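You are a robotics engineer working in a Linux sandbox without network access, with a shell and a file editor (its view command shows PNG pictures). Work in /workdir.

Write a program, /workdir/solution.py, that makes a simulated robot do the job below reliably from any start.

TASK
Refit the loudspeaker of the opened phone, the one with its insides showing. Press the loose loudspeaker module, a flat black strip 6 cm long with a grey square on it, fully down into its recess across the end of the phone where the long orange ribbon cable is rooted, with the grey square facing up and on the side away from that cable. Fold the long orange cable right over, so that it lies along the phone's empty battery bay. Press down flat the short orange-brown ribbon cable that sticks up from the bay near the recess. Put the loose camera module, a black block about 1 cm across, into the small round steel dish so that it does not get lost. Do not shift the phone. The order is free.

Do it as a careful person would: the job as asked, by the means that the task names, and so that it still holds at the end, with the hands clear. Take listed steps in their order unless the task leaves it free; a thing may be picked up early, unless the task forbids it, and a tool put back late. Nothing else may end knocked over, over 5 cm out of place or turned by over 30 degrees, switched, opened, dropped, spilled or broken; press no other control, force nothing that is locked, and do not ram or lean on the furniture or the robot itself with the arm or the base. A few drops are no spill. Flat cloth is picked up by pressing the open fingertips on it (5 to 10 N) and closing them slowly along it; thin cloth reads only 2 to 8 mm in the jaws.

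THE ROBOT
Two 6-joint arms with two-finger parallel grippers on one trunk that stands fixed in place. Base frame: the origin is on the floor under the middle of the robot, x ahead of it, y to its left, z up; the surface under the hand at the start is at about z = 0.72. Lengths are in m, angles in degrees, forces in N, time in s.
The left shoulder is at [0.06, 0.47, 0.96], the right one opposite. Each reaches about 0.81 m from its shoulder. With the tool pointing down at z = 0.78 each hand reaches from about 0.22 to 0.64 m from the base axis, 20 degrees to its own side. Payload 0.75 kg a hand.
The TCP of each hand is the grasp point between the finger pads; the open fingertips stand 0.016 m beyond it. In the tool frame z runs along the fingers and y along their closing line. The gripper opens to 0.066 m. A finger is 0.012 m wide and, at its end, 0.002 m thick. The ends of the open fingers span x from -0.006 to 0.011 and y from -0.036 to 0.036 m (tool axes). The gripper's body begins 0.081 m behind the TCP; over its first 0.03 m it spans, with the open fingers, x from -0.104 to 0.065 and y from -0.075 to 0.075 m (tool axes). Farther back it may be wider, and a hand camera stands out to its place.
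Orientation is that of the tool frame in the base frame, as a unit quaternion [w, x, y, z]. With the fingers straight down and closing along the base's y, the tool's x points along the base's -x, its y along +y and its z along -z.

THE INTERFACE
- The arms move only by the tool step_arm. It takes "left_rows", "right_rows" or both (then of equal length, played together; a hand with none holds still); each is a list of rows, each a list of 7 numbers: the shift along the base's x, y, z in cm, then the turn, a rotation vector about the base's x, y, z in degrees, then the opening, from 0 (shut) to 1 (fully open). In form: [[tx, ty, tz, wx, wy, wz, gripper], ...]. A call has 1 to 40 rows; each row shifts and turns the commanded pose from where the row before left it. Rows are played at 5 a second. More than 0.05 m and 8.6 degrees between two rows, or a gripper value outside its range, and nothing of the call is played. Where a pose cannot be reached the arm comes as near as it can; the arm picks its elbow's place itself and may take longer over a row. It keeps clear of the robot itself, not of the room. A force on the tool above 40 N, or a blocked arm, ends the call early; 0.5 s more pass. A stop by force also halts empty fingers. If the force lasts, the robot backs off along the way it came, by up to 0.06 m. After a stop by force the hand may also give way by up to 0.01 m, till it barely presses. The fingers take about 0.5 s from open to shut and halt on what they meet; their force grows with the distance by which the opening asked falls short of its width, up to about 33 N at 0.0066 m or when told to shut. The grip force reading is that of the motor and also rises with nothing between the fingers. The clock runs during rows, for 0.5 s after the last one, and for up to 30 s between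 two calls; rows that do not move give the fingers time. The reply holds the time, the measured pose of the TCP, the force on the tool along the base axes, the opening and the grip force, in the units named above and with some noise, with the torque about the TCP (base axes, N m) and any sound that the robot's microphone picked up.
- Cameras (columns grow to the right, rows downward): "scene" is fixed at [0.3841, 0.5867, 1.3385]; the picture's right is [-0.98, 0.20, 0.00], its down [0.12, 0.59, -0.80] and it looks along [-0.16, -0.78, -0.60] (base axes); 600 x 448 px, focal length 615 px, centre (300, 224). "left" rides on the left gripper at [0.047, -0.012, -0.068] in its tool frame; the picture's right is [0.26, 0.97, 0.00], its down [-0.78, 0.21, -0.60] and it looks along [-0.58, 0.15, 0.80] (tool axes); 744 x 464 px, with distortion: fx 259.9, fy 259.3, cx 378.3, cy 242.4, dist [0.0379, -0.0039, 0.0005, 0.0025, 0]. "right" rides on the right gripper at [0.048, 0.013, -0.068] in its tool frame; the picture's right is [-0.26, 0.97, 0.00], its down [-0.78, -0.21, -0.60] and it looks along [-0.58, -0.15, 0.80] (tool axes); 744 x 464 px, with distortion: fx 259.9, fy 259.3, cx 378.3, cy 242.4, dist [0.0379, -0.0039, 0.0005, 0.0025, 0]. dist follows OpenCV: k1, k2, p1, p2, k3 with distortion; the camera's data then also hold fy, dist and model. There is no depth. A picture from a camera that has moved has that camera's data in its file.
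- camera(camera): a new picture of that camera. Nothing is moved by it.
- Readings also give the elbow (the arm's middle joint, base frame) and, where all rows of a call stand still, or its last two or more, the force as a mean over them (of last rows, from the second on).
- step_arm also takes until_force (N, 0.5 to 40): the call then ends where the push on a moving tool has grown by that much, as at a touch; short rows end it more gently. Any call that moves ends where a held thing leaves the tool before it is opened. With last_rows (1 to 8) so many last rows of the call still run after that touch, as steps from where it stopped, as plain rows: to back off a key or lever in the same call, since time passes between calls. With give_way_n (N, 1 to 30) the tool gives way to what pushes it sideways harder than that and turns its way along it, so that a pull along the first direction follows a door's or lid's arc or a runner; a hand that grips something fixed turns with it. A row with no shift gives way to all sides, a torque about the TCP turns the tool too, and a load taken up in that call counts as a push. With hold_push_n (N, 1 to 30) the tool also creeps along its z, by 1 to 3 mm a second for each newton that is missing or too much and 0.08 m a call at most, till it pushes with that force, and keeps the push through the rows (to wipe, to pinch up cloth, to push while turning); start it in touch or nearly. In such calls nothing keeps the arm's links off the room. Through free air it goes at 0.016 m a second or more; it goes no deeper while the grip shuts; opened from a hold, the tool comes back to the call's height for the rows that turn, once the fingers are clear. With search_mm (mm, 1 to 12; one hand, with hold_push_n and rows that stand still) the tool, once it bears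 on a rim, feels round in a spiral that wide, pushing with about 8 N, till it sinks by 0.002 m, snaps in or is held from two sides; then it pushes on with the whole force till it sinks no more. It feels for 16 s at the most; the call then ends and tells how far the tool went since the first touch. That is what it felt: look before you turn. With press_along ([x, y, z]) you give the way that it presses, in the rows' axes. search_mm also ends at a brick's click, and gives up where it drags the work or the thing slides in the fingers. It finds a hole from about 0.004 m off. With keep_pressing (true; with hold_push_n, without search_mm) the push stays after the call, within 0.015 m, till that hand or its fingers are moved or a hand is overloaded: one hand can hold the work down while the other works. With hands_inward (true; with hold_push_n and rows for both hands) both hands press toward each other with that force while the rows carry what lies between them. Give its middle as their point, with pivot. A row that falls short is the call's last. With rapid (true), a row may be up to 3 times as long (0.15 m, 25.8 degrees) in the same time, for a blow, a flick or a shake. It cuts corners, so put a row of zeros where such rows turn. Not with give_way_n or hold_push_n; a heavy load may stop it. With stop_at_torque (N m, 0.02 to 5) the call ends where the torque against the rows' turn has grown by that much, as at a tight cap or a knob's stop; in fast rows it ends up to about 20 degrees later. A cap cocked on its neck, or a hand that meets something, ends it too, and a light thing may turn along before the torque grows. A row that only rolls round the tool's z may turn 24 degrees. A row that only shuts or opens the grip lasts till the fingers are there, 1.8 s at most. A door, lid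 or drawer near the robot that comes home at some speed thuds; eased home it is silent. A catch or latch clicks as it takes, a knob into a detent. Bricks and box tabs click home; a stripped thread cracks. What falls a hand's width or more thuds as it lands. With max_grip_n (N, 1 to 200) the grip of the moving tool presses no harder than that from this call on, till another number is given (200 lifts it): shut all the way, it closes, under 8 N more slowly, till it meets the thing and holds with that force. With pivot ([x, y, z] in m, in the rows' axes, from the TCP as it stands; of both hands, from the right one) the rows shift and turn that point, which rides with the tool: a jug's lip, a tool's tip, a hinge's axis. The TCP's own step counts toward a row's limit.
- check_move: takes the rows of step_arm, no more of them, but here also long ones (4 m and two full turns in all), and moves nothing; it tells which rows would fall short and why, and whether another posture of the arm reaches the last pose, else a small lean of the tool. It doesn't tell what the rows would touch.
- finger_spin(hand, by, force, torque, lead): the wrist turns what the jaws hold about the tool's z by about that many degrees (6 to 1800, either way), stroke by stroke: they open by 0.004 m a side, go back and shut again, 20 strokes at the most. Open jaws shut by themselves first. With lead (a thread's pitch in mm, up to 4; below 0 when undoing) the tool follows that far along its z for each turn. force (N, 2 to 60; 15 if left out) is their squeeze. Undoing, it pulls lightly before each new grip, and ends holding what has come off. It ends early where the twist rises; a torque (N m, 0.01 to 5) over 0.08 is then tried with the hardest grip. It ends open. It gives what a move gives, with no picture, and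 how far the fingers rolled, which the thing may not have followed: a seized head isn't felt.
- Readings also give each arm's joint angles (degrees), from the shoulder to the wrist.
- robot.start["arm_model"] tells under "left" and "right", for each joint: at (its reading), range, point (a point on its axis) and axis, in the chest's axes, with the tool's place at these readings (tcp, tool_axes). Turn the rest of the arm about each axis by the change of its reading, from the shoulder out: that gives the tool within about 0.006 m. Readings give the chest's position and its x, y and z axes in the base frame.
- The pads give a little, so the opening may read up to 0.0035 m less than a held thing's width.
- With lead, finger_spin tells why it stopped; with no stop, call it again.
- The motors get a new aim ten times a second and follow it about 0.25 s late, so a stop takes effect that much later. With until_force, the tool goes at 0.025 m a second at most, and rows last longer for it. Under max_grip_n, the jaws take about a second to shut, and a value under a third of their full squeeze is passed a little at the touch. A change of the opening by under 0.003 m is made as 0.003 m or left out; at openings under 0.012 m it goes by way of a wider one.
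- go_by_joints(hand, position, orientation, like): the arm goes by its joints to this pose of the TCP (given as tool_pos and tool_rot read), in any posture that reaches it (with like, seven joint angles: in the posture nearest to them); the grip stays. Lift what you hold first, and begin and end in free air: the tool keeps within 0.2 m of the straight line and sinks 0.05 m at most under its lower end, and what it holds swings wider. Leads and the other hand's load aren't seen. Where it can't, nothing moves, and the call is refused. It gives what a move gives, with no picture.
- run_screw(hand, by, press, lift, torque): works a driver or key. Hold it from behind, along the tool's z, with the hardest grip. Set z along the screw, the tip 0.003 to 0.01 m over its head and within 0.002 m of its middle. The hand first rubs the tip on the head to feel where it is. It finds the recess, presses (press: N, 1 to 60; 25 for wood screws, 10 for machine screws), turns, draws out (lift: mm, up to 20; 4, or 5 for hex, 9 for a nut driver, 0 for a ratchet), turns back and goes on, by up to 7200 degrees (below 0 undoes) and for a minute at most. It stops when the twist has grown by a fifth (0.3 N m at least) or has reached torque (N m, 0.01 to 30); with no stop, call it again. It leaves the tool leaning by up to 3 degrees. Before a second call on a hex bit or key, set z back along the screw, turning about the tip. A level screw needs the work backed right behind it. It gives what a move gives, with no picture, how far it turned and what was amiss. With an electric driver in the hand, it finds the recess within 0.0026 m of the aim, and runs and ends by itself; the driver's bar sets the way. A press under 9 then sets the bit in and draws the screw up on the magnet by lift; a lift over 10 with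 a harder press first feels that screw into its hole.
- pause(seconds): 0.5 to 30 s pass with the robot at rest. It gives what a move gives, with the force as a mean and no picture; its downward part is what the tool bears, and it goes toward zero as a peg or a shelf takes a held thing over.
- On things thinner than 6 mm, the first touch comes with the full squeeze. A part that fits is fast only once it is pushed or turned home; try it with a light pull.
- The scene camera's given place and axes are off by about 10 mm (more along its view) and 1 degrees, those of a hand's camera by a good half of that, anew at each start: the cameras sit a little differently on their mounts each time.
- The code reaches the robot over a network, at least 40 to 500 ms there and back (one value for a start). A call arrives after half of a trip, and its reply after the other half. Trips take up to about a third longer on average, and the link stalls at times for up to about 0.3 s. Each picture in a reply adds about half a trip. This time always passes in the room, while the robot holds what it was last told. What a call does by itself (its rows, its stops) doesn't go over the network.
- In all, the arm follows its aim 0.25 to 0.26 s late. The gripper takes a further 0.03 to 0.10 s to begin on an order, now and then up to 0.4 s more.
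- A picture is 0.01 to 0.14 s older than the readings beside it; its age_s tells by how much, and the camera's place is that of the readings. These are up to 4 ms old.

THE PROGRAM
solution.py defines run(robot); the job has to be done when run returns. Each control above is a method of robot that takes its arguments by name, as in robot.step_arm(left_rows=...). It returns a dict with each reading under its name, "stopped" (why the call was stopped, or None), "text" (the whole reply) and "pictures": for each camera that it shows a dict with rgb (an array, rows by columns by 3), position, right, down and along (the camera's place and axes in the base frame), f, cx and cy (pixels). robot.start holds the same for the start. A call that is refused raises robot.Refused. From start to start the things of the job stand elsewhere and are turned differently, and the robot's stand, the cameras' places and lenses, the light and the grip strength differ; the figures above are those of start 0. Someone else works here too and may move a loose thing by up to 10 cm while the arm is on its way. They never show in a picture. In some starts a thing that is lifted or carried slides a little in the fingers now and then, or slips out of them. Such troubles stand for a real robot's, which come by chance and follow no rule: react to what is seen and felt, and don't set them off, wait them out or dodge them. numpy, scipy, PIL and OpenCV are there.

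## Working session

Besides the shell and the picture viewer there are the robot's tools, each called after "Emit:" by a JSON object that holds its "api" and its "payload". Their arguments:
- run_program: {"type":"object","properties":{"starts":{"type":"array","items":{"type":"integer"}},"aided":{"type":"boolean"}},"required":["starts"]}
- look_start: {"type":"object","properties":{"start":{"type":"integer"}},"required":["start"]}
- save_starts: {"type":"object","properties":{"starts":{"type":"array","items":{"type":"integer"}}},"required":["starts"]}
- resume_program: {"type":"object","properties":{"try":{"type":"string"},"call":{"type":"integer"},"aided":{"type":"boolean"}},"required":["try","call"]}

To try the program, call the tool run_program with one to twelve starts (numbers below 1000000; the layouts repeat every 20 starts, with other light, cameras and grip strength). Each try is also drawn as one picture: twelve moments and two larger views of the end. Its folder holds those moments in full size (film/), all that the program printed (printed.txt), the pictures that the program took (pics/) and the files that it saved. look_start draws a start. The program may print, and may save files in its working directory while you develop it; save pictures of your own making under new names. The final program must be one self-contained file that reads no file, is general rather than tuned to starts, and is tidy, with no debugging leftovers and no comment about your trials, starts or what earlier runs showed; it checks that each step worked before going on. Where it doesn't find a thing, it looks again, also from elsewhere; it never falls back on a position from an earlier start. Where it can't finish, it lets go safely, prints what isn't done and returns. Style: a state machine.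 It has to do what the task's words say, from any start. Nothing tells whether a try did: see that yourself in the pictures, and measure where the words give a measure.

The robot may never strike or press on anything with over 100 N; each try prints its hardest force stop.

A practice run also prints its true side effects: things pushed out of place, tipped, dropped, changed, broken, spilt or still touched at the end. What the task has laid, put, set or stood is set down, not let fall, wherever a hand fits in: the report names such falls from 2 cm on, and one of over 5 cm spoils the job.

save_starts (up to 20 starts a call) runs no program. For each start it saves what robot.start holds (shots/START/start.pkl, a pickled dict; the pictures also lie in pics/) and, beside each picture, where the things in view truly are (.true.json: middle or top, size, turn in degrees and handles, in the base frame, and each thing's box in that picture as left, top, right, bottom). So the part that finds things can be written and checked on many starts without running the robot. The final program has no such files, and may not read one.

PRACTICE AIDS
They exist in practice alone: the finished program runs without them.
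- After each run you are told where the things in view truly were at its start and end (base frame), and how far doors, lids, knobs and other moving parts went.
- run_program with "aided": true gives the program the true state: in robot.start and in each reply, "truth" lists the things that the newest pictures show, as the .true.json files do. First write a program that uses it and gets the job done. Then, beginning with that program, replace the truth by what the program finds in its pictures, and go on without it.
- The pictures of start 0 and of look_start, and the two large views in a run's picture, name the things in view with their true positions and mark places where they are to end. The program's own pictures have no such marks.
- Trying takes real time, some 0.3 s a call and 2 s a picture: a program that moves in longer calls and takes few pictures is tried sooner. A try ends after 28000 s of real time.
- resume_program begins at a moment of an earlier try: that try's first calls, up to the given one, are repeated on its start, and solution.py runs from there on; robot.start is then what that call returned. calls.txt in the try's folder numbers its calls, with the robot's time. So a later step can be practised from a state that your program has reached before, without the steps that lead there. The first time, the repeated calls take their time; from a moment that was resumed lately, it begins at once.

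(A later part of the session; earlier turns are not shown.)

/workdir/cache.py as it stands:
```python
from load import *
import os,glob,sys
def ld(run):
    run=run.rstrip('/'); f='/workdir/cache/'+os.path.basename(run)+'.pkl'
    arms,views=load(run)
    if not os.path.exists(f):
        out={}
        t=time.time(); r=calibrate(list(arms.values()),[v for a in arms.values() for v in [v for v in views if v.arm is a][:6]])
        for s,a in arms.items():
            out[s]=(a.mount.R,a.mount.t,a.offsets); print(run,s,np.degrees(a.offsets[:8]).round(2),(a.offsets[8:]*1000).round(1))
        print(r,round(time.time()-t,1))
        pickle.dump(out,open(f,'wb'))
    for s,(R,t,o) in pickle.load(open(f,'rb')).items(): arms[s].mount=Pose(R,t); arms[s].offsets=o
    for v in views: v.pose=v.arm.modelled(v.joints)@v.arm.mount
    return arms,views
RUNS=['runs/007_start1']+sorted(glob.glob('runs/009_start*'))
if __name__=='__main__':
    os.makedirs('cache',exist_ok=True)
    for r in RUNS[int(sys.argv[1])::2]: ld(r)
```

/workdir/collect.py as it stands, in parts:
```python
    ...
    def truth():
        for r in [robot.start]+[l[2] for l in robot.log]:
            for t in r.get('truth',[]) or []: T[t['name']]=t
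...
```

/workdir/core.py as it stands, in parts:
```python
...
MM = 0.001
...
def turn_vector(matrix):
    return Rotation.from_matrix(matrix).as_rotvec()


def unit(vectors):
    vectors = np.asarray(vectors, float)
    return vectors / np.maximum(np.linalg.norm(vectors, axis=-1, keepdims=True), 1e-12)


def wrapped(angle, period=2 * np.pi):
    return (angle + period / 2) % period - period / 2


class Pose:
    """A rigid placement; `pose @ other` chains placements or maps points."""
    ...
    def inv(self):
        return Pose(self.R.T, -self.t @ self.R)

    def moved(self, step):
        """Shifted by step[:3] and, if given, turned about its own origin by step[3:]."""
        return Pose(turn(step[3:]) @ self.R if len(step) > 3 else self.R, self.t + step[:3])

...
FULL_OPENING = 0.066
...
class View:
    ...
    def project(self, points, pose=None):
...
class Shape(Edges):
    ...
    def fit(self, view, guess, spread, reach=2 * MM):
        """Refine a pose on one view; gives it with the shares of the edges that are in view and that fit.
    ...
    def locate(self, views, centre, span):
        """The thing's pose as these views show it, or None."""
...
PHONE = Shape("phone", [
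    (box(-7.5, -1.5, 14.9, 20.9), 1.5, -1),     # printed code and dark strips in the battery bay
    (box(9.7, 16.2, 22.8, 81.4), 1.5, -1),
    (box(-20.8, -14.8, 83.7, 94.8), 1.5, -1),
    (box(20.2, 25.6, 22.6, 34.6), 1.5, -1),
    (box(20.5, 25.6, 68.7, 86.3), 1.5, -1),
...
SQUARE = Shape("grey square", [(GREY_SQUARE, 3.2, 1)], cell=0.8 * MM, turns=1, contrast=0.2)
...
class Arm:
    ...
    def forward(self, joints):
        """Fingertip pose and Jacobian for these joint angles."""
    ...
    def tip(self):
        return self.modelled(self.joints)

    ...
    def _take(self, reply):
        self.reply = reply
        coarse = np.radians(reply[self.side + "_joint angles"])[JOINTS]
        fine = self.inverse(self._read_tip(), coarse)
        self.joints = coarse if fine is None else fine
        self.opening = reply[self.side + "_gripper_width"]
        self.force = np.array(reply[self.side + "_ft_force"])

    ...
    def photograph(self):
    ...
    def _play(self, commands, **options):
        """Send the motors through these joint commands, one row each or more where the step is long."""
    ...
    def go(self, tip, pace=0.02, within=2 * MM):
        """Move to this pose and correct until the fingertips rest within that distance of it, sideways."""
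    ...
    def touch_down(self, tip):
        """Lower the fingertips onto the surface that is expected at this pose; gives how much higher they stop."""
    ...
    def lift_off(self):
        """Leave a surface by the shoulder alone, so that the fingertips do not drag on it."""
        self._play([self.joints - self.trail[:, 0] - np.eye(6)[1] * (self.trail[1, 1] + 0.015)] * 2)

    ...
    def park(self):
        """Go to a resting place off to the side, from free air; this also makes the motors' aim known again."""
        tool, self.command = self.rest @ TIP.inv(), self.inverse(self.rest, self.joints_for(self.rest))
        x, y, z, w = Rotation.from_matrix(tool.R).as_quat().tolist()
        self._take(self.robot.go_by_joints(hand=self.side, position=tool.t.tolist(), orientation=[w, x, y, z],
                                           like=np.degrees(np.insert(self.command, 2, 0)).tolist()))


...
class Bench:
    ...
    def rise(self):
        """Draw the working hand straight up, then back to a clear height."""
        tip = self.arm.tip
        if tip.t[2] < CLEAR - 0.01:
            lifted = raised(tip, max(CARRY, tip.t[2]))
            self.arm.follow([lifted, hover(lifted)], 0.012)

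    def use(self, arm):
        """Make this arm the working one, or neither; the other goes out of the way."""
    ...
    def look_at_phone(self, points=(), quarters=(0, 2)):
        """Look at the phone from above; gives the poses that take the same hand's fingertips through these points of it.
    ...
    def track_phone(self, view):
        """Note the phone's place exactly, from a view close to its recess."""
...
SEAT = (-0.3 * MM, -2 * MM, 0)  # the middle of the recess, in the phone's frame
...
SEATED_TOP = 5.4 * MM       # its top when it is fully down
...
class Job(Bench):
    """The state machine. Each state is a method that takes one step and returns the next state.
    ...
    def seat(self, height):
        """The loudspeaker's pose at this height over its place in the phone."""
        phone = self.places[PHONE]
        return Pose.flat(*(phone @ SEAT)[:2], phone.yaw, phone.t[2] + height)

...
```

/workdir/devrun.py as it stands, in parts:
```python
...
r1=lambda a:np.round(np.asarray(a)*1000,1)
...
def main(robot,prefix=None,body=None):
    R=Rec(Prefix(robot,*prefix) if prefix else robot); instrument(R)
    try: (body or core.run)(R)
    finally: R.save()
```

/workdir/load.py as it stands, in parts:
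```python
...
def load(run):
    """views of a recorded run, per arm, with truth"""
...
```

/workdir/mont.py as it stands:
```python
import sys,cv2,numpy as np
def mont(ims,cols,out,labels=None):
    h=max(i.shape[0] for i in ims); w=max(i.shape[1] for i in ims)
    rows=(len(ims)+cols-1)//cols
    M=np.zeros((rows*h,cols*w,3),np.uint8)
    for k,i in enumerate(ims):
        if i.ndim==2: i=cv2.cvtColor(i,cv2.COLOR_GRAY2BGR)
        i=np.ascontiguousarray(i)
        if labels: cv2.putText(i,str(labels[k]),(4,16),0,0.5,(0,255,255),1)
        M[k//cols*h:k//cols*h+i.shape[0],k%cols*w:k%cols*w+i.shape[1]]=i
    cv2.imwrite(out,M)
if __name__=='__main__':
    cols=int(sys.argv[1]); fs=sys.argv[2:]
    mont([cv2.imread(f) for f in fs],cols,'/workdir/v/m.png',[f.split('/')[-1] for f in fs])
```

```bash
cd /workdir && cat >> devrun.py <<'E'
def resumed(R,run):
    """a Job at the moment of a resumed try, calibrated from the cache (call cache.ld(run) once before)"""
    now=R.start; R.start=pickle.load(open(f'/workdir/runs/{run}/rec.pkl','rb'))['start']
    J=Job(R); cal=pickle.load(open(f'/workdir/cache/{run}.pkl','rb'))
    for a in J.arms:
        Rm,t,o=cal[a.side]; a.mount=Pose(Rm,t); a.offsets=o; a._take(now); a.command=a.joints.copy(); a.grip=a.opening
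    J.arm=min(J.arms,key=lambda a:abs(a.tip.t[1])); arm=J.arm
    J.use(None)
    for a in J.arms: a.park()
    J.done={J.survey}
    return J
E
cat > solution.py <<'E'
import sys; sys.path.insert(0,'/workdir')
import devrun
from core import *
from devrun import r1
FREE=[3*MM,3*MM,2*MM,0.1,0.1,0.05]
def body(R):
    J=devrun.resumed(R,'018_start1')
    top,=J.look_at_phone([np.add(SEAT,Z*SEATED_TOP)],(1,3)); arm=J.arm
    def look():
        arm.grip=FULL_OPENING
        arm.go(top.moved(Z*0.015),0.015,3*MM)
        v=arm.photograph(); J.track_phone(v)
        p=J.places[PHONE].inv()@SQUARE.fit(v,J.seat(2.2*MM),FREE,4*MM)[0]
        print('LOOK',r1(p.t),np.degrees(turn_vector(p.R)).round(1)); return p
    p=look()
    for k in range(3):
        way=np.r_[(np.array(SEAT)-p.t)[:2],0]
        if k>0 and abs(turn_vector(p.R)[0])<0.05: way=np.array([0,-2*MM,0])
        arm.grip=0
        at=top.moved(np.r_[(p.t-SEAT)[:2],p.t[2]-2.2*MM])
        arm.go(at.moved(Z*0.008),0.015,1*MM); arm.touch_down(at); t0=arm.tip.t
        for i in range(6):
            left=way-(arm.tip.t-t0)
            if left[:2]@unit(way)[:2]<0.3*MM: break
            e=np.r_[left[:2],0,0,0,0]; J6,share=arm.forward(arm.joints)[1],np.array([0.2,0,0,1,1,1])
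            arm._play([arm.command+share*(np.linalg.pinv(J6[[0,1,5]]*share)@e[[0,1,5]])]*2)
            print('  drag',r1(arm.tip.t-t0),arm.force)
        arm.lift_off(); p=look()
    J.rise()
def run(robot): devrun.main(robot,body=body)
E
```

```text
(no output)
```

Emit:
{"api": "resume_program", "payload": {"try": "018_start1", "call": 148, "aided": true}}

```text
start 1: the program ran to its end; ended at 384 s after 53 calls; force stops 0; side effects: none; picture: runs/019_start1/film.png
truly, at the start (base frame, m): old loudspeaker module middle [0.487, 0.05, 0.722], turned -90.0 degrees; phone speaker seat top [0.342, -0.028, 0.722], turned -92.0 degrees; wide orange flat cable middle [0.375, -0.025, 0.742], turned to 60.0 degrees (shut 0.0, open 180.0); short brown flat cable middle [0.321, -0.002, 0.738], turned to 52.0 degrees (shut 0.0, open 100.0); front camera module middle [0.427, 0.03, 0.722], turned -126.0 degrees; steel screw dish middle [0.546, -0.02, 0.728], turned 23.0 degrees; wide cable plug middle [0.389, -0.062, 0.791], turned to -11.0 degrees (shut -25.0, open 1.0); wide cable middle middle [0.382, -0.042, 0.768], turned to -7.1 degrees (shut -25.0, open 1.0); old phone battery middle [0.408, -0.116, 0.722], turned -136.0 degrees; old phone battery pull tab middle [0.436, -0.144, 0.722], turned to -9.0 degrees (shut -9.0, open 180.0); old phone battery lead middle [0.43, -0.065, 0.723], turned to -0.1 degrees (shut -10.0, open 170.0); fine tweezer leaf middle [0.335, 0.168, 0.724], turned to 8.2 degrees (shut 0.0, open 8.0); fine tweezers middle [0.343, 0.175, 0.724], turned 1.0 degrees; opened phone middle [0.346, 0.033, 0.724], turned -92.0 degrees; new phone battery lead middle [0.567, -0.201, 0.723], turned to -0.1 degrees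 (shut -10.0, open 170.0); precision screwdriver middle [0.389, 0.194, 0.726], turned -37.0 degrees
truly, at the end (base frame, m): old loudspeaker module middle [0.341, -0.031, 0.724], turned -92.0 degrees; phone speaker seat top [0.34, -0.032, 0.722], turned -92.0 degrees; wide orange flat cable middle [0.369, -0.003, 0.727], turned to 180.0 degrees (shut 0.0, open 180.0); short brown flat cable middle [0.319, 0.002, 0.723], turned to -0.0 degrees (shut 0.0, open 100.0); front camera module middle [0.547, -0.019, 0.726], turned -151.0 degrees; steel screw dish middle [0.545, -0.021, 0.728], turned 23.0 degrees; wide cable middle middle [0.37, 0.028, 0.727], turned to 1.0 degrees (shut -25.0, open 1.0); opened phone middle [0.345, 0.029, 0.724], turned -92.0 degrees; old phone battery lead middle [0.43, -0.065, 0.723], turned to -0.1 degrees (shut -10.0, open 170.0); old phone battery middle [0.408, -0.116, 0.722], turned -136.0 degrees; wide cable plug middle [0.371, 0.059, 0.727], turned to -3.3 degrees (shut -25.0, open 1.0); old phone battery pull tab middle [0.436, -0.144, 0.722], turned to -9.0 degrees (shut -9.0, open 180.0); small steel bracket middle [0.442, 0.07, 0.72], turned -90.0 degrees; fine tweezer leaf middle [0.335, 0.168, 0.724], turned to 8.2 degrees (shut 0.0, open 8.0); fine tweezers middle [0.343, 0.175, 0.724], turned 1.0 degrees; swivel cap middle [0.435, 0.158, 0.728], turned to 0.0 degrees (shut 0.0, open 360.0)
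truly, parts that move: wide orange flat cable turns from 0 (shut) to 180 (open) degrees: 60 at the start, 60 to 180 on the way, 180 at the end; short brown flat cable turns from 0 (shut) to 100 (open) degrees: 52 at the start, -0 to 52 on the way, -0 at the end; wide cable plug turns from -25 (shut) to 1 (open) degrees: -11 at the start, -12.4 to -3.3 on the way, -3.3 at the end; wide cable middle turns from -25 (shut) to 1 (open) degrees: -7.1 at the start, -7.1 to 1 on the way, 1 at the end; old phone battery pull tab turns from -9 (shut) to 180 (open) degrees: -9 at the start, -9 to -9 on the way, -9 at the end; old phone battery lead turns from -10 (shut) to 170 (open) degrees: -0.1 at the start, -0.1 to -0.1 on the way, -0.1 at the end; fine tweezer leaf turns from 0 (shut) to 8 (open) degrees: 8.2 at the start, 8.2 to 8.2 on the way, 8.2 at the end; new phone battery lead turns from -10 (shut) to 170 (open) degrees: -0.1 at the start, -0.1 to -0.1 on the way, -0.1 at the end
   [call 1 truth] spk=(0.342, -0.027, 0.726, -92.0, 9) seat=(0.341, -0.028, 0.722, -92.0, None) root=180.0 short=-0.0 mod=(0.547, -0.019, 0.726, -151.0, 0) dish=(0.545, -0.021, 0.728, 23.0, 0)
   [call 4 truth] plug=-3.3 mid=1.0
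[10]   locate phone 3 (array([341.7, -25.8, 719.7]), np.float64(-2.0))
[10]   plan ('right', [(88, 5), (88, 5)])
[15]   spot phone [341.9 -25.5 719.4] -1.6
[17]   phone [341.1 -24.4 719.2] -1.9
[17]   fit grey square [0.6 1.9 2. ] [8.7 0.1 0.2] 1.0 1.0
LOOK [ 0.3 -0.1  4.2] [8.7 0.1 0.2]
   [call 22 truth] spk=(0.342, -0.026, 0.726, -92.0, 9)
[22]   touch [-0.6 -0.2 -0.6] [0.  1.1 9.3]
   [call 23 truth] spk=(0.342, -0.027, 0.726, -92.0, 9)
  drag [ 0.  -0.1 -0. ] [1.7 3.5 7.1]
   [call 24 truth] spk=(0.341, -0.028, 0.726, -92.0, 9) seat=(0.34, -0.029, 0.722, -92.0, None)
  drag [-0.9 -2.1 -0.2] [2.  4.2 6.1]
   [call 25 truth] spk=(0.341, -0.028, 0.724, -92.0, 0)
[27]   phone [341.  -25.6 719.8] -1.6
[27]   fit grey square [ 0.2  1.5 -0.2] [-0.2  0.4 -0.1] 1.0 1.0
LOOK [-0.1 -0.5  2. ] [-0.2  0.4 -0.1]
[33]   touch [0.6 0.7 0.4] [-8.  -9.7  6.6]
  drag [-0.  -0.  -0.1] [-2.5 -1.8  7.4]
   [call 35 truth] spk=(0.341, -0.029, 0.724, -92.0, 0) seat=(0.34, -0.03, 0.722, -92.0, None)
  drag [-0.2 -1.8 -0.1] [-3.4 -4.2  5.2]
[38]   phone [340.8 -27.  719.3] -1.7
[38]   fit grey square [0.3 1.5 0.2] [0.1 0.2 0.1] 1.0 1.0
LOOK [ 0.  -0.5  2.4] [0.1 0.2 0.1]
[46]   touch [ 0.5  0.6 -0.3] [ 2.3  4.8 11.8]
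   [call 47 truth] spk=(0.341, -0.03, 0.724, -92.0, 0) seat=(0.34, -0.031, 0.722, -92.0, None)
  drag [-0.1 -0.9  0.1] [-2.9 -2.6  7.8]
  drag [-0.1 -0.9  0. ] [0.2 2.  8.6]
   [call 49 truth] spk=(0.341, -0.031, 0.724, -92.0, 0) seat=(0.34, -0.032, 0.722, -92.0, None)
  drag [-0.5 -2.6  0.1] [-8.3 -6.3  7.9]
[52]   phone [340.6 -29.2 719.5] -1.8
[52]   fit grey square [0.5 1.5 0.4] [ 0.5 -0.1  0.3] 1.0 1.0
LOOK [ 0.2 -0.5  2.6] [ 0.5 -0.1  0.3]
```

```bash
cd /workdir
cat > t28.py <<'E'
from t5 import *
ims=[];lab=[]
def add(r,v):
    T=v.truth['front camera module']; c=np.array([*T['centre'][:2],TABLE])
    p=MODULE.locate([v],c,(0.03,0.03))
    if p is None: print('none',r,v.call); return
    k=8; cx,cy=v.project(p.t).astype(int); x0,y0=cx-22,cy-22
    im=np.clip(v.rgb*200/v.table_level,0,255).astype(np.uint8)[y0:y0+45,x0:x0+45,::-1]
    im=cv2.resize(im,None,fx=k,fy=k,interpolation=cv2.INTER_CUBIC)
    MODULE.fit(v,p,LYING)
    for q in v.project(p@MODULE.points): cv2.circle(im,tuple(np.round((q-(x0,y0)+0.5)*k-0.5).astype(int)),2,(0,0,255),-1)
    ims.append(im); lab.append(f'{r[5:]} {v.call} err {np.degrees(wrapped(p.yaw-np.radians(T["yaw"]))):.0f}')
arms,views=ld('runs/018_start1')
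for v in views:
    if v.call in (82,84): add('runs/018_start1',v)
arms,views=ld('runs/012_start1')
for v in views:
    if v.call in (85,89,95,88,94,84,83,87,86) : add('runs/012_start1',v)
for r in RUNS[1:]:
    arms,views=ld(r)
    vs=[v for v in views if getattr(v,'tag','')=='front camera module']
    if vs and len(ims)<12: add(r,vs[-1])
mont(ims,4,'v/m.png',lab)
E
python3 t28.py
```

```text
none runs/012_start1 87
none runs/009_start3 19
```

View /workdir/v/m.png

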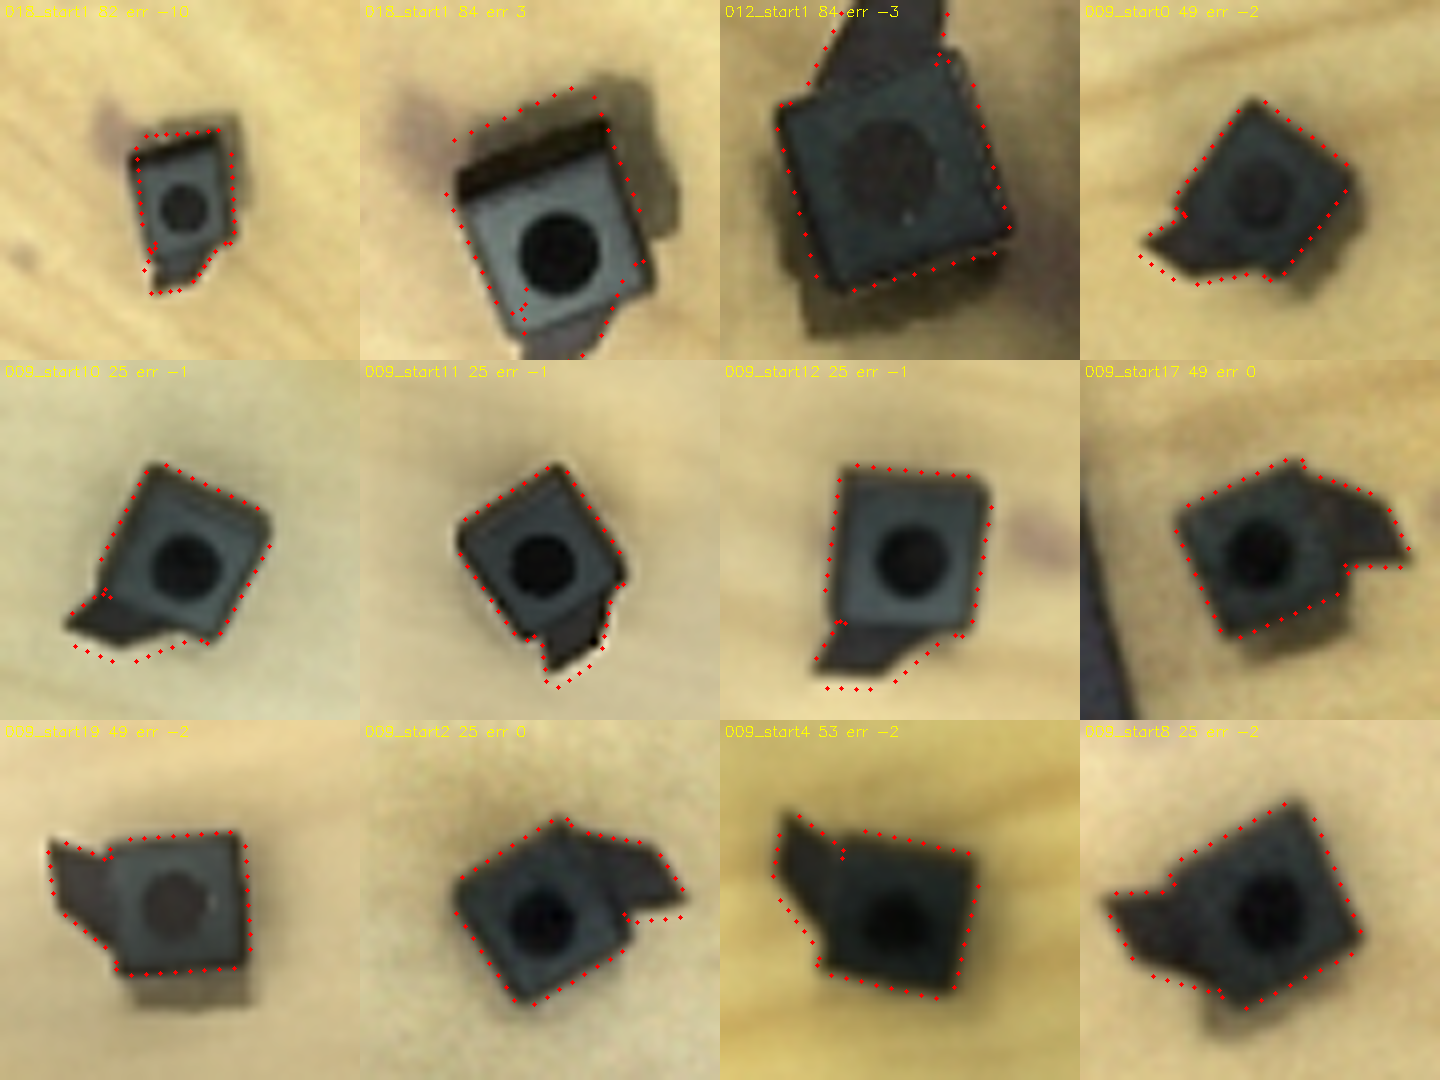

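```bash
cd /workdir && ls && wc -l src/*.py && cat solution.py
```

```text
__pycache__
ba0.py
ba1.pkl
ba1.py
build.py
cache
cache.py
collect.py
core.py
dev.py
devrun.py
em.py
fing.py
g1.py
g2.py
id0.py
id1.py
id2.py
id3.py
lay.py
lg.py
lib.py
load.py
mont.py
pics
plot.py
rp.py
runs
shots
show.py
solution.py
src
src_old_ctx2
start0
t1.py
t10.py
t11.py
t12.py
t13.py
t14.py
t15.py
t16.py
t17.py
t18.py
t19.py
t2.py
t20.py
t21.py
t22.py
t23.py
t24.py
t25.py
t26.py
t27.py
t28.py
t3.py
t4.py
t5.py
t6.py
t7.py
t8.py
t9.py
v
vis.py
   87 src/10_geometry.py
  259 src/20_views.py
  155 src/25_things.py
  287 src/30_arm.py
  237 src/40_bench.py
  266 src/50_job.py
 1291 total
import sys; sys.path.insert(0,'/workdir')
import devrun
from core import *
from devrun import r1
FREE=[3*MM,3*MM,2*MM,0.1,0.1,0.05]
def body(R):
    J=devrun.resumed(R,'018_start1')
    top,=J.look_at_phone([np.add(SEAT,Z*SEATED_TOP)],(1,3)); arm=J.arm
    def look():
        arm.grip=FULL_OPENING
        arm.go(top.moved(Z*0.015),0.015,3*MM)
        v=arm.photograph(); J.track_phone(v)
        p=J.places[PHONE].inv()@SQUARE.fit(v,J.seat(2.2*MM),FREE,4*MM)[0]
        print('LOOK',r1(p.t),np.degrees(turn_vector(p.R)).round(1)); return p
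    p=look()
    for k in range(3):
        way=np.r_[(np.array(SEAT)-p.t)[:2],0]
        if k>0 and abs(turn_vector(p.R)[0])<0.05: way=np.array([0,-2*MM,0])
        arm.grip=0
        at=top.moved(np.r_[(p.t-SEAT)[:2],p.t[2]-2.2*MM])
        arm.go(at.moved(Z*0.008),0.015,1*MM); arm.touch_down(at); t0=arm.tip.t
        for i in range(6):
            left=way-(arm.tip.t-t0)
            if left[:2]@unit(way)[:2]<0.3*MM: break
            e=np.r_[left[:2],0,0,0,0]; J6,share=arm.forward(arm.joints)[1],np.array([0.2,0,0,1,1,1])
            arm._play([arm.command+share*(np.linalg.pinv(J6[[0,1,5]]*share)@e[[0,1,5]])]*2)
            print('  drag',r1(arm.tip.t-t0),arm.force)
        arm.lift_off(); p=look()
    J.rise()
def run(robot): devrun.main(robot,body=body)
```

```bash
cd /workdir && cat src/10_geometry.py src/20_views.py
```

```text
"""Refit a phone's loudspeaker, lay down its two ribbon cables and put its camera module in the dish.

Each hand calibrates its camera on its own fingertips and its joints on the grain of the table.
All lengths are in metres; angles are in radians unless a name says otherwise.
"""
import collections
import functools
import itertools

import cv2
import numpy as np
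from scipy.spatial.transform import Rotation

TABLE = 0.72
MM = 0.001
X, Y, Z = np.eye(3)


class Failed(Exception):
    """A step did not work; the message says what was seen."""


class Moved(Failed):
    """A thing is no longer where a move was planned for."""


# ---------------------------------------------------------------- geometry

def turn(vector):
    """Rotation matrix of a rotation vector."""
    return cv2.Rodrigues(np.array(vector, float))[0]


def turn_vector(matrix):
    return Rotation.from_matrix(matrix).as_rotvec()


def unit(vectors):
    vectors = np.asarray(vectors, float)
    return vectors / np.maximum(np.linalg.norm(vectors, axis=-1, keepdims=True), 1e-12)


def wrapped(angle, period=2 * np.pi):
    return (angle + period / 2) % period - period / 2


class Pose:
    """A rigid placement; `pose @ other` chains placements or maps points."""

    def __init__(self, R=np.eye(3), t=(0, 0, 0)):
        self.R, self.t = np.array(R, float), np.array(t, float)

    @classmethod
    def flat(cls, x, y, yaw, z=TABLE):
        return cls(turn(Z * yaw), (x, y, z))

    def __matmul__(self, other):
        if isinstance(other, Pose):
            return Pose(self.R @ other.R, self.R @ other.t + self.t)
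        return np.asarray(other, float) @ self.R.T + self.t

    def inv(self):
        return Pose(self.R.T, -self.t @ self.R)

    def moved(self, step):
        """Shifted by step[:3] and, if given, turned about its own origin by step[3:]."""
        return Pose(turn(step[3:]) @ self.R if len(step) > 3 else self.R, self.t + step[:3])

    def step_to(self, other):
        return np.r_[other.t - self.t, turn_vector(other.R @ self.R.T)]

    @property
    def yaw(self):
        return np.arctan2(self.R[1, 0], self.R[0, 0])


def solve(misfit, x, spread, softness=0.7, rounds=4):
    """Robust least squares: minimise misfit(x), with x expected within `spread` of zero."""
    x, prior = np.array(x, float), np.ones(len(x)) / np.square(spread)
    for _ in range(rounds):
        r = misfit(x)
        J = np.stack([(misfit(x + 1e-6 * e) - r) / 1e-6 for e in np.eye(len(x))], 1)
        scale = max(softness, 1.5 * np.median(np.abs(r))) if len(r) else softness
        weighted = J.T / (1 + (r / scale) ** 2)
        x -= np.linalg.solve(weighted @ J + np.diag(prior), weighted @ r + prior * x)
    return x


# ---------------------------------------------------------------- pictures

TIP = Pose(t=(0.0035, 0, 0.016))        # middle of the fingers' ends, in the tool frame
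TIP_HALF_WIDTH = 4.9 * MM
TIP_THICKNESS = 2.1 * MM
FULL_OPENING = 0.066
OUTER_EDGE = np.array([0.205, 0.43, -1])    # run of a finger's edges, back from its end
INNER_EDGE = np.array([-0.354, 0.096, -1])


def sample(image, pixels):
    """Values of a one-channel float image at these pixels; NaN outside it."""
    flat = pixels.reshape(1, -1, 2).astype(np.float32)
    parts = [cv2.remap(image, flat[:, i:i + 30000], None, cv2.INTER_LINEAR, borderValue=np.nan)
             for i in range(0, flat.shape[1], 30000)]
    return np.concatenate(parts, 1).reshape(pixels.shape[:-1])


def blurred(image, sigma, weight=None):
    if weight is None:
        return cv2.GaussianBlur(image, (0, 0), sigma)
    return blurred(image * weight, sigma) / (blurred(weight, sigma) + 1e-6)


def disc(size):
    return cv2.getStructuringElement(cv2.MORPH_ELLIPSE, (size, size))


def given_place(picture):
    axes = np.array([picture["right"], picture["down"], picture["along"]]).T
    return Pose(Rotation.from_matrix(axes).as_matrix(), picture["position"])


class Grid:
    """A level raster of points around the origin of `frame`; rows run along its x, columns along its y."""

    def __init__(self, frame, half_x, half_y, cell):
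        self.frame, self.cell = frame, cell
        self.half = np.array([round(half_x / cell), round(half_y / cell)])

    def at(self, cells):
        xy = (np.asarray(cells, float) - self.half) * self.cell
        return self.frame @ np.concatenate([xy, np.zeros_like(xy[..., :1])], -1)

    def cell_of(self, points):
        return (self.frame.inv() @ points)[..., :2] / self.cell + self.half

    def points(self):
        return self.at(np.moveaxis(np.indices(2 * self.half + 1), 0, -1))


class View:
    """A hand camera's picture, with the camera's true pose once that is known."""

    def __init__(self, picture, arm, joints):
        self.arm, self.joints, self.opening = arm, joints, arm.opening
        self.pose = given_place(picture)
        self.focal = np.array([picture["f"], picture.get("fy", picture["f"])])
        self.centre = np.array([picture["cx"], picture["cy"]]) - 0.5
        self.dist = np.array(picture.get("dist", np.zeros(5)), float)
        self.rgb = picture["rgb"].astype(np.float32)
        self.grey = self.rgb.mean(2)
        self._sort_pixels()

    def _sort_pixels(self):
        """Take the table's colour as the reference for tint and brightness, and mask the bare table."""
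        smooth = blurred(self.rgb, 1.2) + 4
        level = smooth.mean(2)
        red, blue = np.log(smooth[..., 0] / smooth[..., 1]), np.log(smooth[..., 2] / smooth[..., 1])
        sandy = (level > 0.5 * np.percentile(level, 90)) & (red - blue > 0.2)
        if sandy.sum() < 1000:
            sandy = level >= np.percentile(level, 90)
        self.table_level = np.median(level[sandy])
        self.red = red - np.median(red[sandy])
        self.yellow = blue / min(np.median(blue[sandy]), -0.1)
        self.light = level / self.table_level
        tan = blurred(self.rgb[..., :2].mean(2) - self.rgb[..., 2], 0.7)
        self.tan = np.clip(tan / max(np.median(tan[sandy]), 10), -0.2, 1)
        wood = (np.abs(self.red) < 0.13) & (self.yellow > 0.3) & (self.yellow < 1.7) & (self.light > 0.4)
        wood = cv2.morphologyEx(wood.astype(np.uint8), cv2.MORPH_OPEN, disc(5))
        _, labels, stats, _ = cv2.connectedComponentsWithStats(1 - wood)
        speck = stats[:, cv2.CC_STAT_AREA] < 500
        speck[np.unique(labels[self.light < 0.3])] = False
        self.wood = (wood | speck[labels]).astype(np.float32)

    @property
    def cell(self):
        """What one pixel covers on the table below the camera."""
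        return (self.pose.t[2] - TABLE) / self.focal[0]

    def project(self, points, pose=None):
        local = (pose or self.pose).inv() @ points
        depth = np.maximum(local[..., 2], 1e-3)
        x, y = local[..., 0] / depth, local[..., 1] / depth
        k1, k2, p1, p2, _ = self.dist
        r = np.minimum(x * x + y * y, 6)
        gain = 1 + k1 * r + k2 * r * r
        bent = np.stack([x * gain + 2 * p1 * x * y + p2 * (r + 2 * x * x),
                         y * gain + 2 * p2 * x * y + p1 * (r + 2 * y * y)], -1)
        return bent * self.focal + self.centre

    def rays(self, pixels):
        bent = ((np.asarray(pixels, float) - self.centre) / self.focal).reshape(-1, 1, 2)
        straight = cv2.undistortPointsIter(bent, np.eye(3), self.dist, None, None, (3, 20, 1e-9)).reshape(-1, 2)
        return np.c_[straight, np.ones(len(straight))]

    def ground(self, rays, pose=None, z=TABLE):
        pose = pose or self.pose
        way = rays @ pose.R.T
        return pose.t + way * ((z - pose.t[2]) / np.minimum(way[:, 2], -1e-3))[:, None]

    def from_above(self, grid, *images):
        """The images as they would look on the grid; NaN where the picture does not reach."""
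        pixels = self.project(grid.points()).astype(np.float32)
        return [cv2.remap(image, pixels, None, cv2.INTER_LINEAR, borderValue=(np.nan,) * 3) for image in images]

    def detail(self, points):
        """How many pixels cover a square millimetre of the table at these points."""
        away = points - self.pose.t
        depth = np.maximum(away @ self.pose.R[:, 2], 0.5 * np.linalg.norm(away, axis=-1))
        return (self.focal[0] * MM) ** 2 * np.abs(away[..., 2]) / depth ** 3

    def clear(self):
        """1 where the hand's own fingers do not hide the room."""
        mask = np.ones(self.grey.shape, np.uint8)
        for side in (-1, 1):
            rings = []
            for back, front, rear, inner, outer in ((0, 4.9, -4.9, 0, 2.1), (35, 15, -17.5, 3, 17.5),
                                                    (50, 22, -23, 4, 32), (75, 24, -27, 4, 36), (100, 24, -27, 4, 36)):
                rings.append([(x * MM, side * (self.opening / 2 + y * MM), -back * MM)
                              for x in (front, rear) for y in (inner, outer)])
            for near, far in zip(rings, rings[1:]):
                corners = np.array(near + far)
                spans = np.linspace(corners[:, None], corners[None], 9).reshape(-1, 3)
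                spans = spans[(self.arm.mount.inv() @ spans)[:, 2] > 0.008]
                if len(spans):
                    pixels = np.clip(self.project(spans, self.arm.mount), -3000, 3000)
                    cv2.fillConvexPoly(mask, cv2.convexHull(np.round(pixels).astype(np.int32)), 0)
        return cv2.erode(mask, disc(5)).astype(np.float32)


class Edges:
    """Points on the edges of a thing, each with the edge's run and the direction to its brighter side."""

    def __init__(self, lines, spacing):
        rows = []
        for start, end, brighter in lines:
            start, end = np.array(start, float), np.array(end, float)
            count = max(2, round(np.linalg.norm(end - start) / spacing))
            rows += [(start + (end - start) * (k + 1) / (count + 1), unit(end - start), unit(brighter))
                     for k in range(count)]
        self.points, self.run, self.brighter = np.moveaxis(np.array(rows), 1, 0)

    def seen(self, view, camera):
        """Pixels and pixel normals of the edges, for a camera placed in the thing's frame."""
        pixels = view.project(self.points, camera)
        normals = unit(view.project(self.points + 1e-4 * self.run, camera) - pixels)[:, ::-1] * (1, -1)
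        side = ((view.project(self.points + 1e-4 * self.brighter, camera) - pixels) * normals).sum(1)
        return pixels, normals * np.where(side < 0, -1, 1)[:, None]

    def find(self, view, image, camera, reach, least, clear=None):
        """Look across each edge for the rise in brightness; gives a misfit function and who was found."""
        pixels, normals = self.seen(view, camera)
        steps = np.arange(-reach - 1.5, reach + 1.6, 0.5)
        profile = sample(image, pixels[:, None] + normals[:, None] * steps[:, None])
        rise, steps = np.nan_to_num(profile[:, 4:] - profile[:, :-4], nan=-1), steps[2:-2]
        best = (rise * (1 - 0.3 * (steps / reach) ** 2))[:, 1:-1].argmax(1) + 1
        before, peak, after = (rise[np.arange(len(best)), best + k] for k in (-1, 0, 1))
        offset = steps[best] + 0.25 * np.clip((before - after) / np.minimum(before - 2 * peak + after, -1e-9), -2, 2)
        visible = np.isfinite(profile).all(1) if clear is None else sample(clear, pixels) > 0.99
        found = visible & (peak > least) & (peak > 0.9 * np.maximum(before, after))
        marks, normals = (pixels + normals * offset[:, None])[found], normals[found]
        return lambda pose: ((view.project(self.points[found], pose) - marks) * normals).sum(1), found, visible


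def finger_edges(opening):
    lines = []
    for side in (-1, 1):
        mirror = np.array([1, side, 1])
        front = np.array([TIP_HALF_WIDTH, opening / 2, 0]) * mirror
        rear = front * (-1, 1, 1)
        outer = front + Y * side * TIP_THICKNESS
        lines += [(front, rear, Z - Y * side), (outer, outer + 0.025 * OUTER_EDGE * mirror, X + Y * side),
                  (rear, rear + 0.025 * INNER_EDGE * mirror, -X - Y * side)]
    return Edges(lines, 1.5 * MM)


def find_mount(views, nominal):
    """The camera's pose in the fingertip frame, from the fingers' outline in pictures at one opening."""
    view, edges = views[0], finger_edges(views[0].opening)
    image = np.minimum(np.max([v.grey / v.table_level for v in views], 0), 0.85).astype(np.float32)
    pixels, normals = edges.seen(view, nominal)
    shift = np.zeros(3)
    for span, step, across in ((0.02, 0.002, 5), (0.003, 0.0007, 2.5)):
        ticks = np.arange(-span, span + 1e-9, step)
        shifts = shift + np.array(list(itertools.product(ticks, ticks, 2 * ticks))) @ nominal.R.T
        pixels, soft = view.project(edges.points - shifts[:, None], nominal), blurred(image, across / 2)
        contrast = sample(soft, pixels + normals * across) - sample(soft, pixels - normals * across)
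        shift = shifts[np.nan_to_num(contrast).mean(1).argmax()]
    step = np.r_[shift, 0, 0, 0]
    for reach in (5, 3, 2):
        misfit, found, _ = edges.find(view, image, nominal.moved(step), reach, 0.06)
        step = solve(lambda s: misfit(nominal.moved(s)), step, [0.03] * 3 + [0.025] * 3, 0.4)
    if (np.abs(misfit(nominal.moved(step))) < 0.7).sum() < 0.6 * len(found):
        raise Failed("the fingertips are not clear in the picture")
    return nominal.moved(step)


def match_grain(first, second, search):
    """Rays of the same marks in the table's grain, as seen in two views."""
    none, half = np.zeros((0, 3)), 10
    low = min(first, second, key=lambda v: v.cell)
    cell, span = max(first.cell, second.cell), 1.5 * (low.pose.t[2] - TABLE)
    grid = Grid(Pose(t=(*low.ground(Z[None])[0, :2], TABLE)), span, span, cell)
    textures, masks = [], []
    for view in (first, second):
        shade = blurred(np.log(view.rgb[..., :2].mean(2) + 10), 0.6 * cell / view.cell)
        shade, mask = np.nan_to_num(view.from_above(grid, shade, cv2.erode(view.wood, disc(5))))
        mask = (mask > 0.99).astype(np.float32)
        textures.append((blurred(shade, 0.8, mask) - blurred(shade, 5, mask)) * mask)
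        masks.append(cv2.blur(mask, (2 * half + 1,) * 2))
    usable = ((masks[0] > 0.9) & (masks[1] > 0.7)).astype(np.uint8)
    corners = cv2.goodFeaturesToTrack(textures[0], 200, 0.003, 9, mask=usable, blockSize=7)
    if corners is None:
        return none, none
    reach = int(search / cell) + 2
    here, there = (np.pad(texture, half + reach) for texture in textures)
    size, pairs = 2 * half + 1, []
    for col, row in corners.reshape(-1, 2).astype(int):
        score = cv2.matchTemplate(there[row:row + size + 2 * reach, col:col + size + 2 * reach],
                                  here[row + reach:row + reach + size, col + reach:col + reach + size],
                                  cv2.TM_CCOEFF_NORMED)
        i, j = np.unravel_index(score.argmax(), score.shape)
        if score[i, j] < 0.6 or min(i, j) == 0 or max(i, j) == 2 * reach:
            continue
        w = score[i - 1:i + 2, j - 1:j + 2]
        skew = (w[2, 2] + w[0, 0] - w[0, 2] - w[2, 0]) / 4
        bend = np.array([[w[2, 1] + w[0, 1] - 2 * w[1, 1], skew], [skew, w[1, 2] + w[1, 0] - 2 * w[1, 1]]])
        if np.linalg.eigvalsh(bend).max() < -0.015:
            fine = np.linalg.solve(bend, [w[0, 1] - w[2, 1], w[1, 0] - w[1, 2]]) / 2
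            pairs.append([row, col, row + i - reach + fine[0], col + j - reach + fine[1]])
    if len(pairs) < 10:
        return none, none
    pairs = np.array(pairs)
    _, agree = cv2.findHomography(pairs[:, :2], pairs[:, 2:], cv2.USAC_MAGSAC, 1.5)
    if agree is None or agree.sum() < 10:
        return none, none
    pairs = pairs[agree.ravel() > 0]
    local = first.pose.inv() @ grid.at(pairs[:, :2]), second.pose.inv() @ grid.at(pairs[:, 2:])
    return [points / points[:, 2:] for points in local]


def grain_misfit(view, pose, rays, other_pose, other_rays):
    """By how many pixels the table marks of one view miss their twins in another."""
    local = other_pose.inv() @ view.ground(rays, pose)
    return ((local[:, :2] / local[:, 2:] - other_rays[:, :2]) * view.focal).ravel()
```

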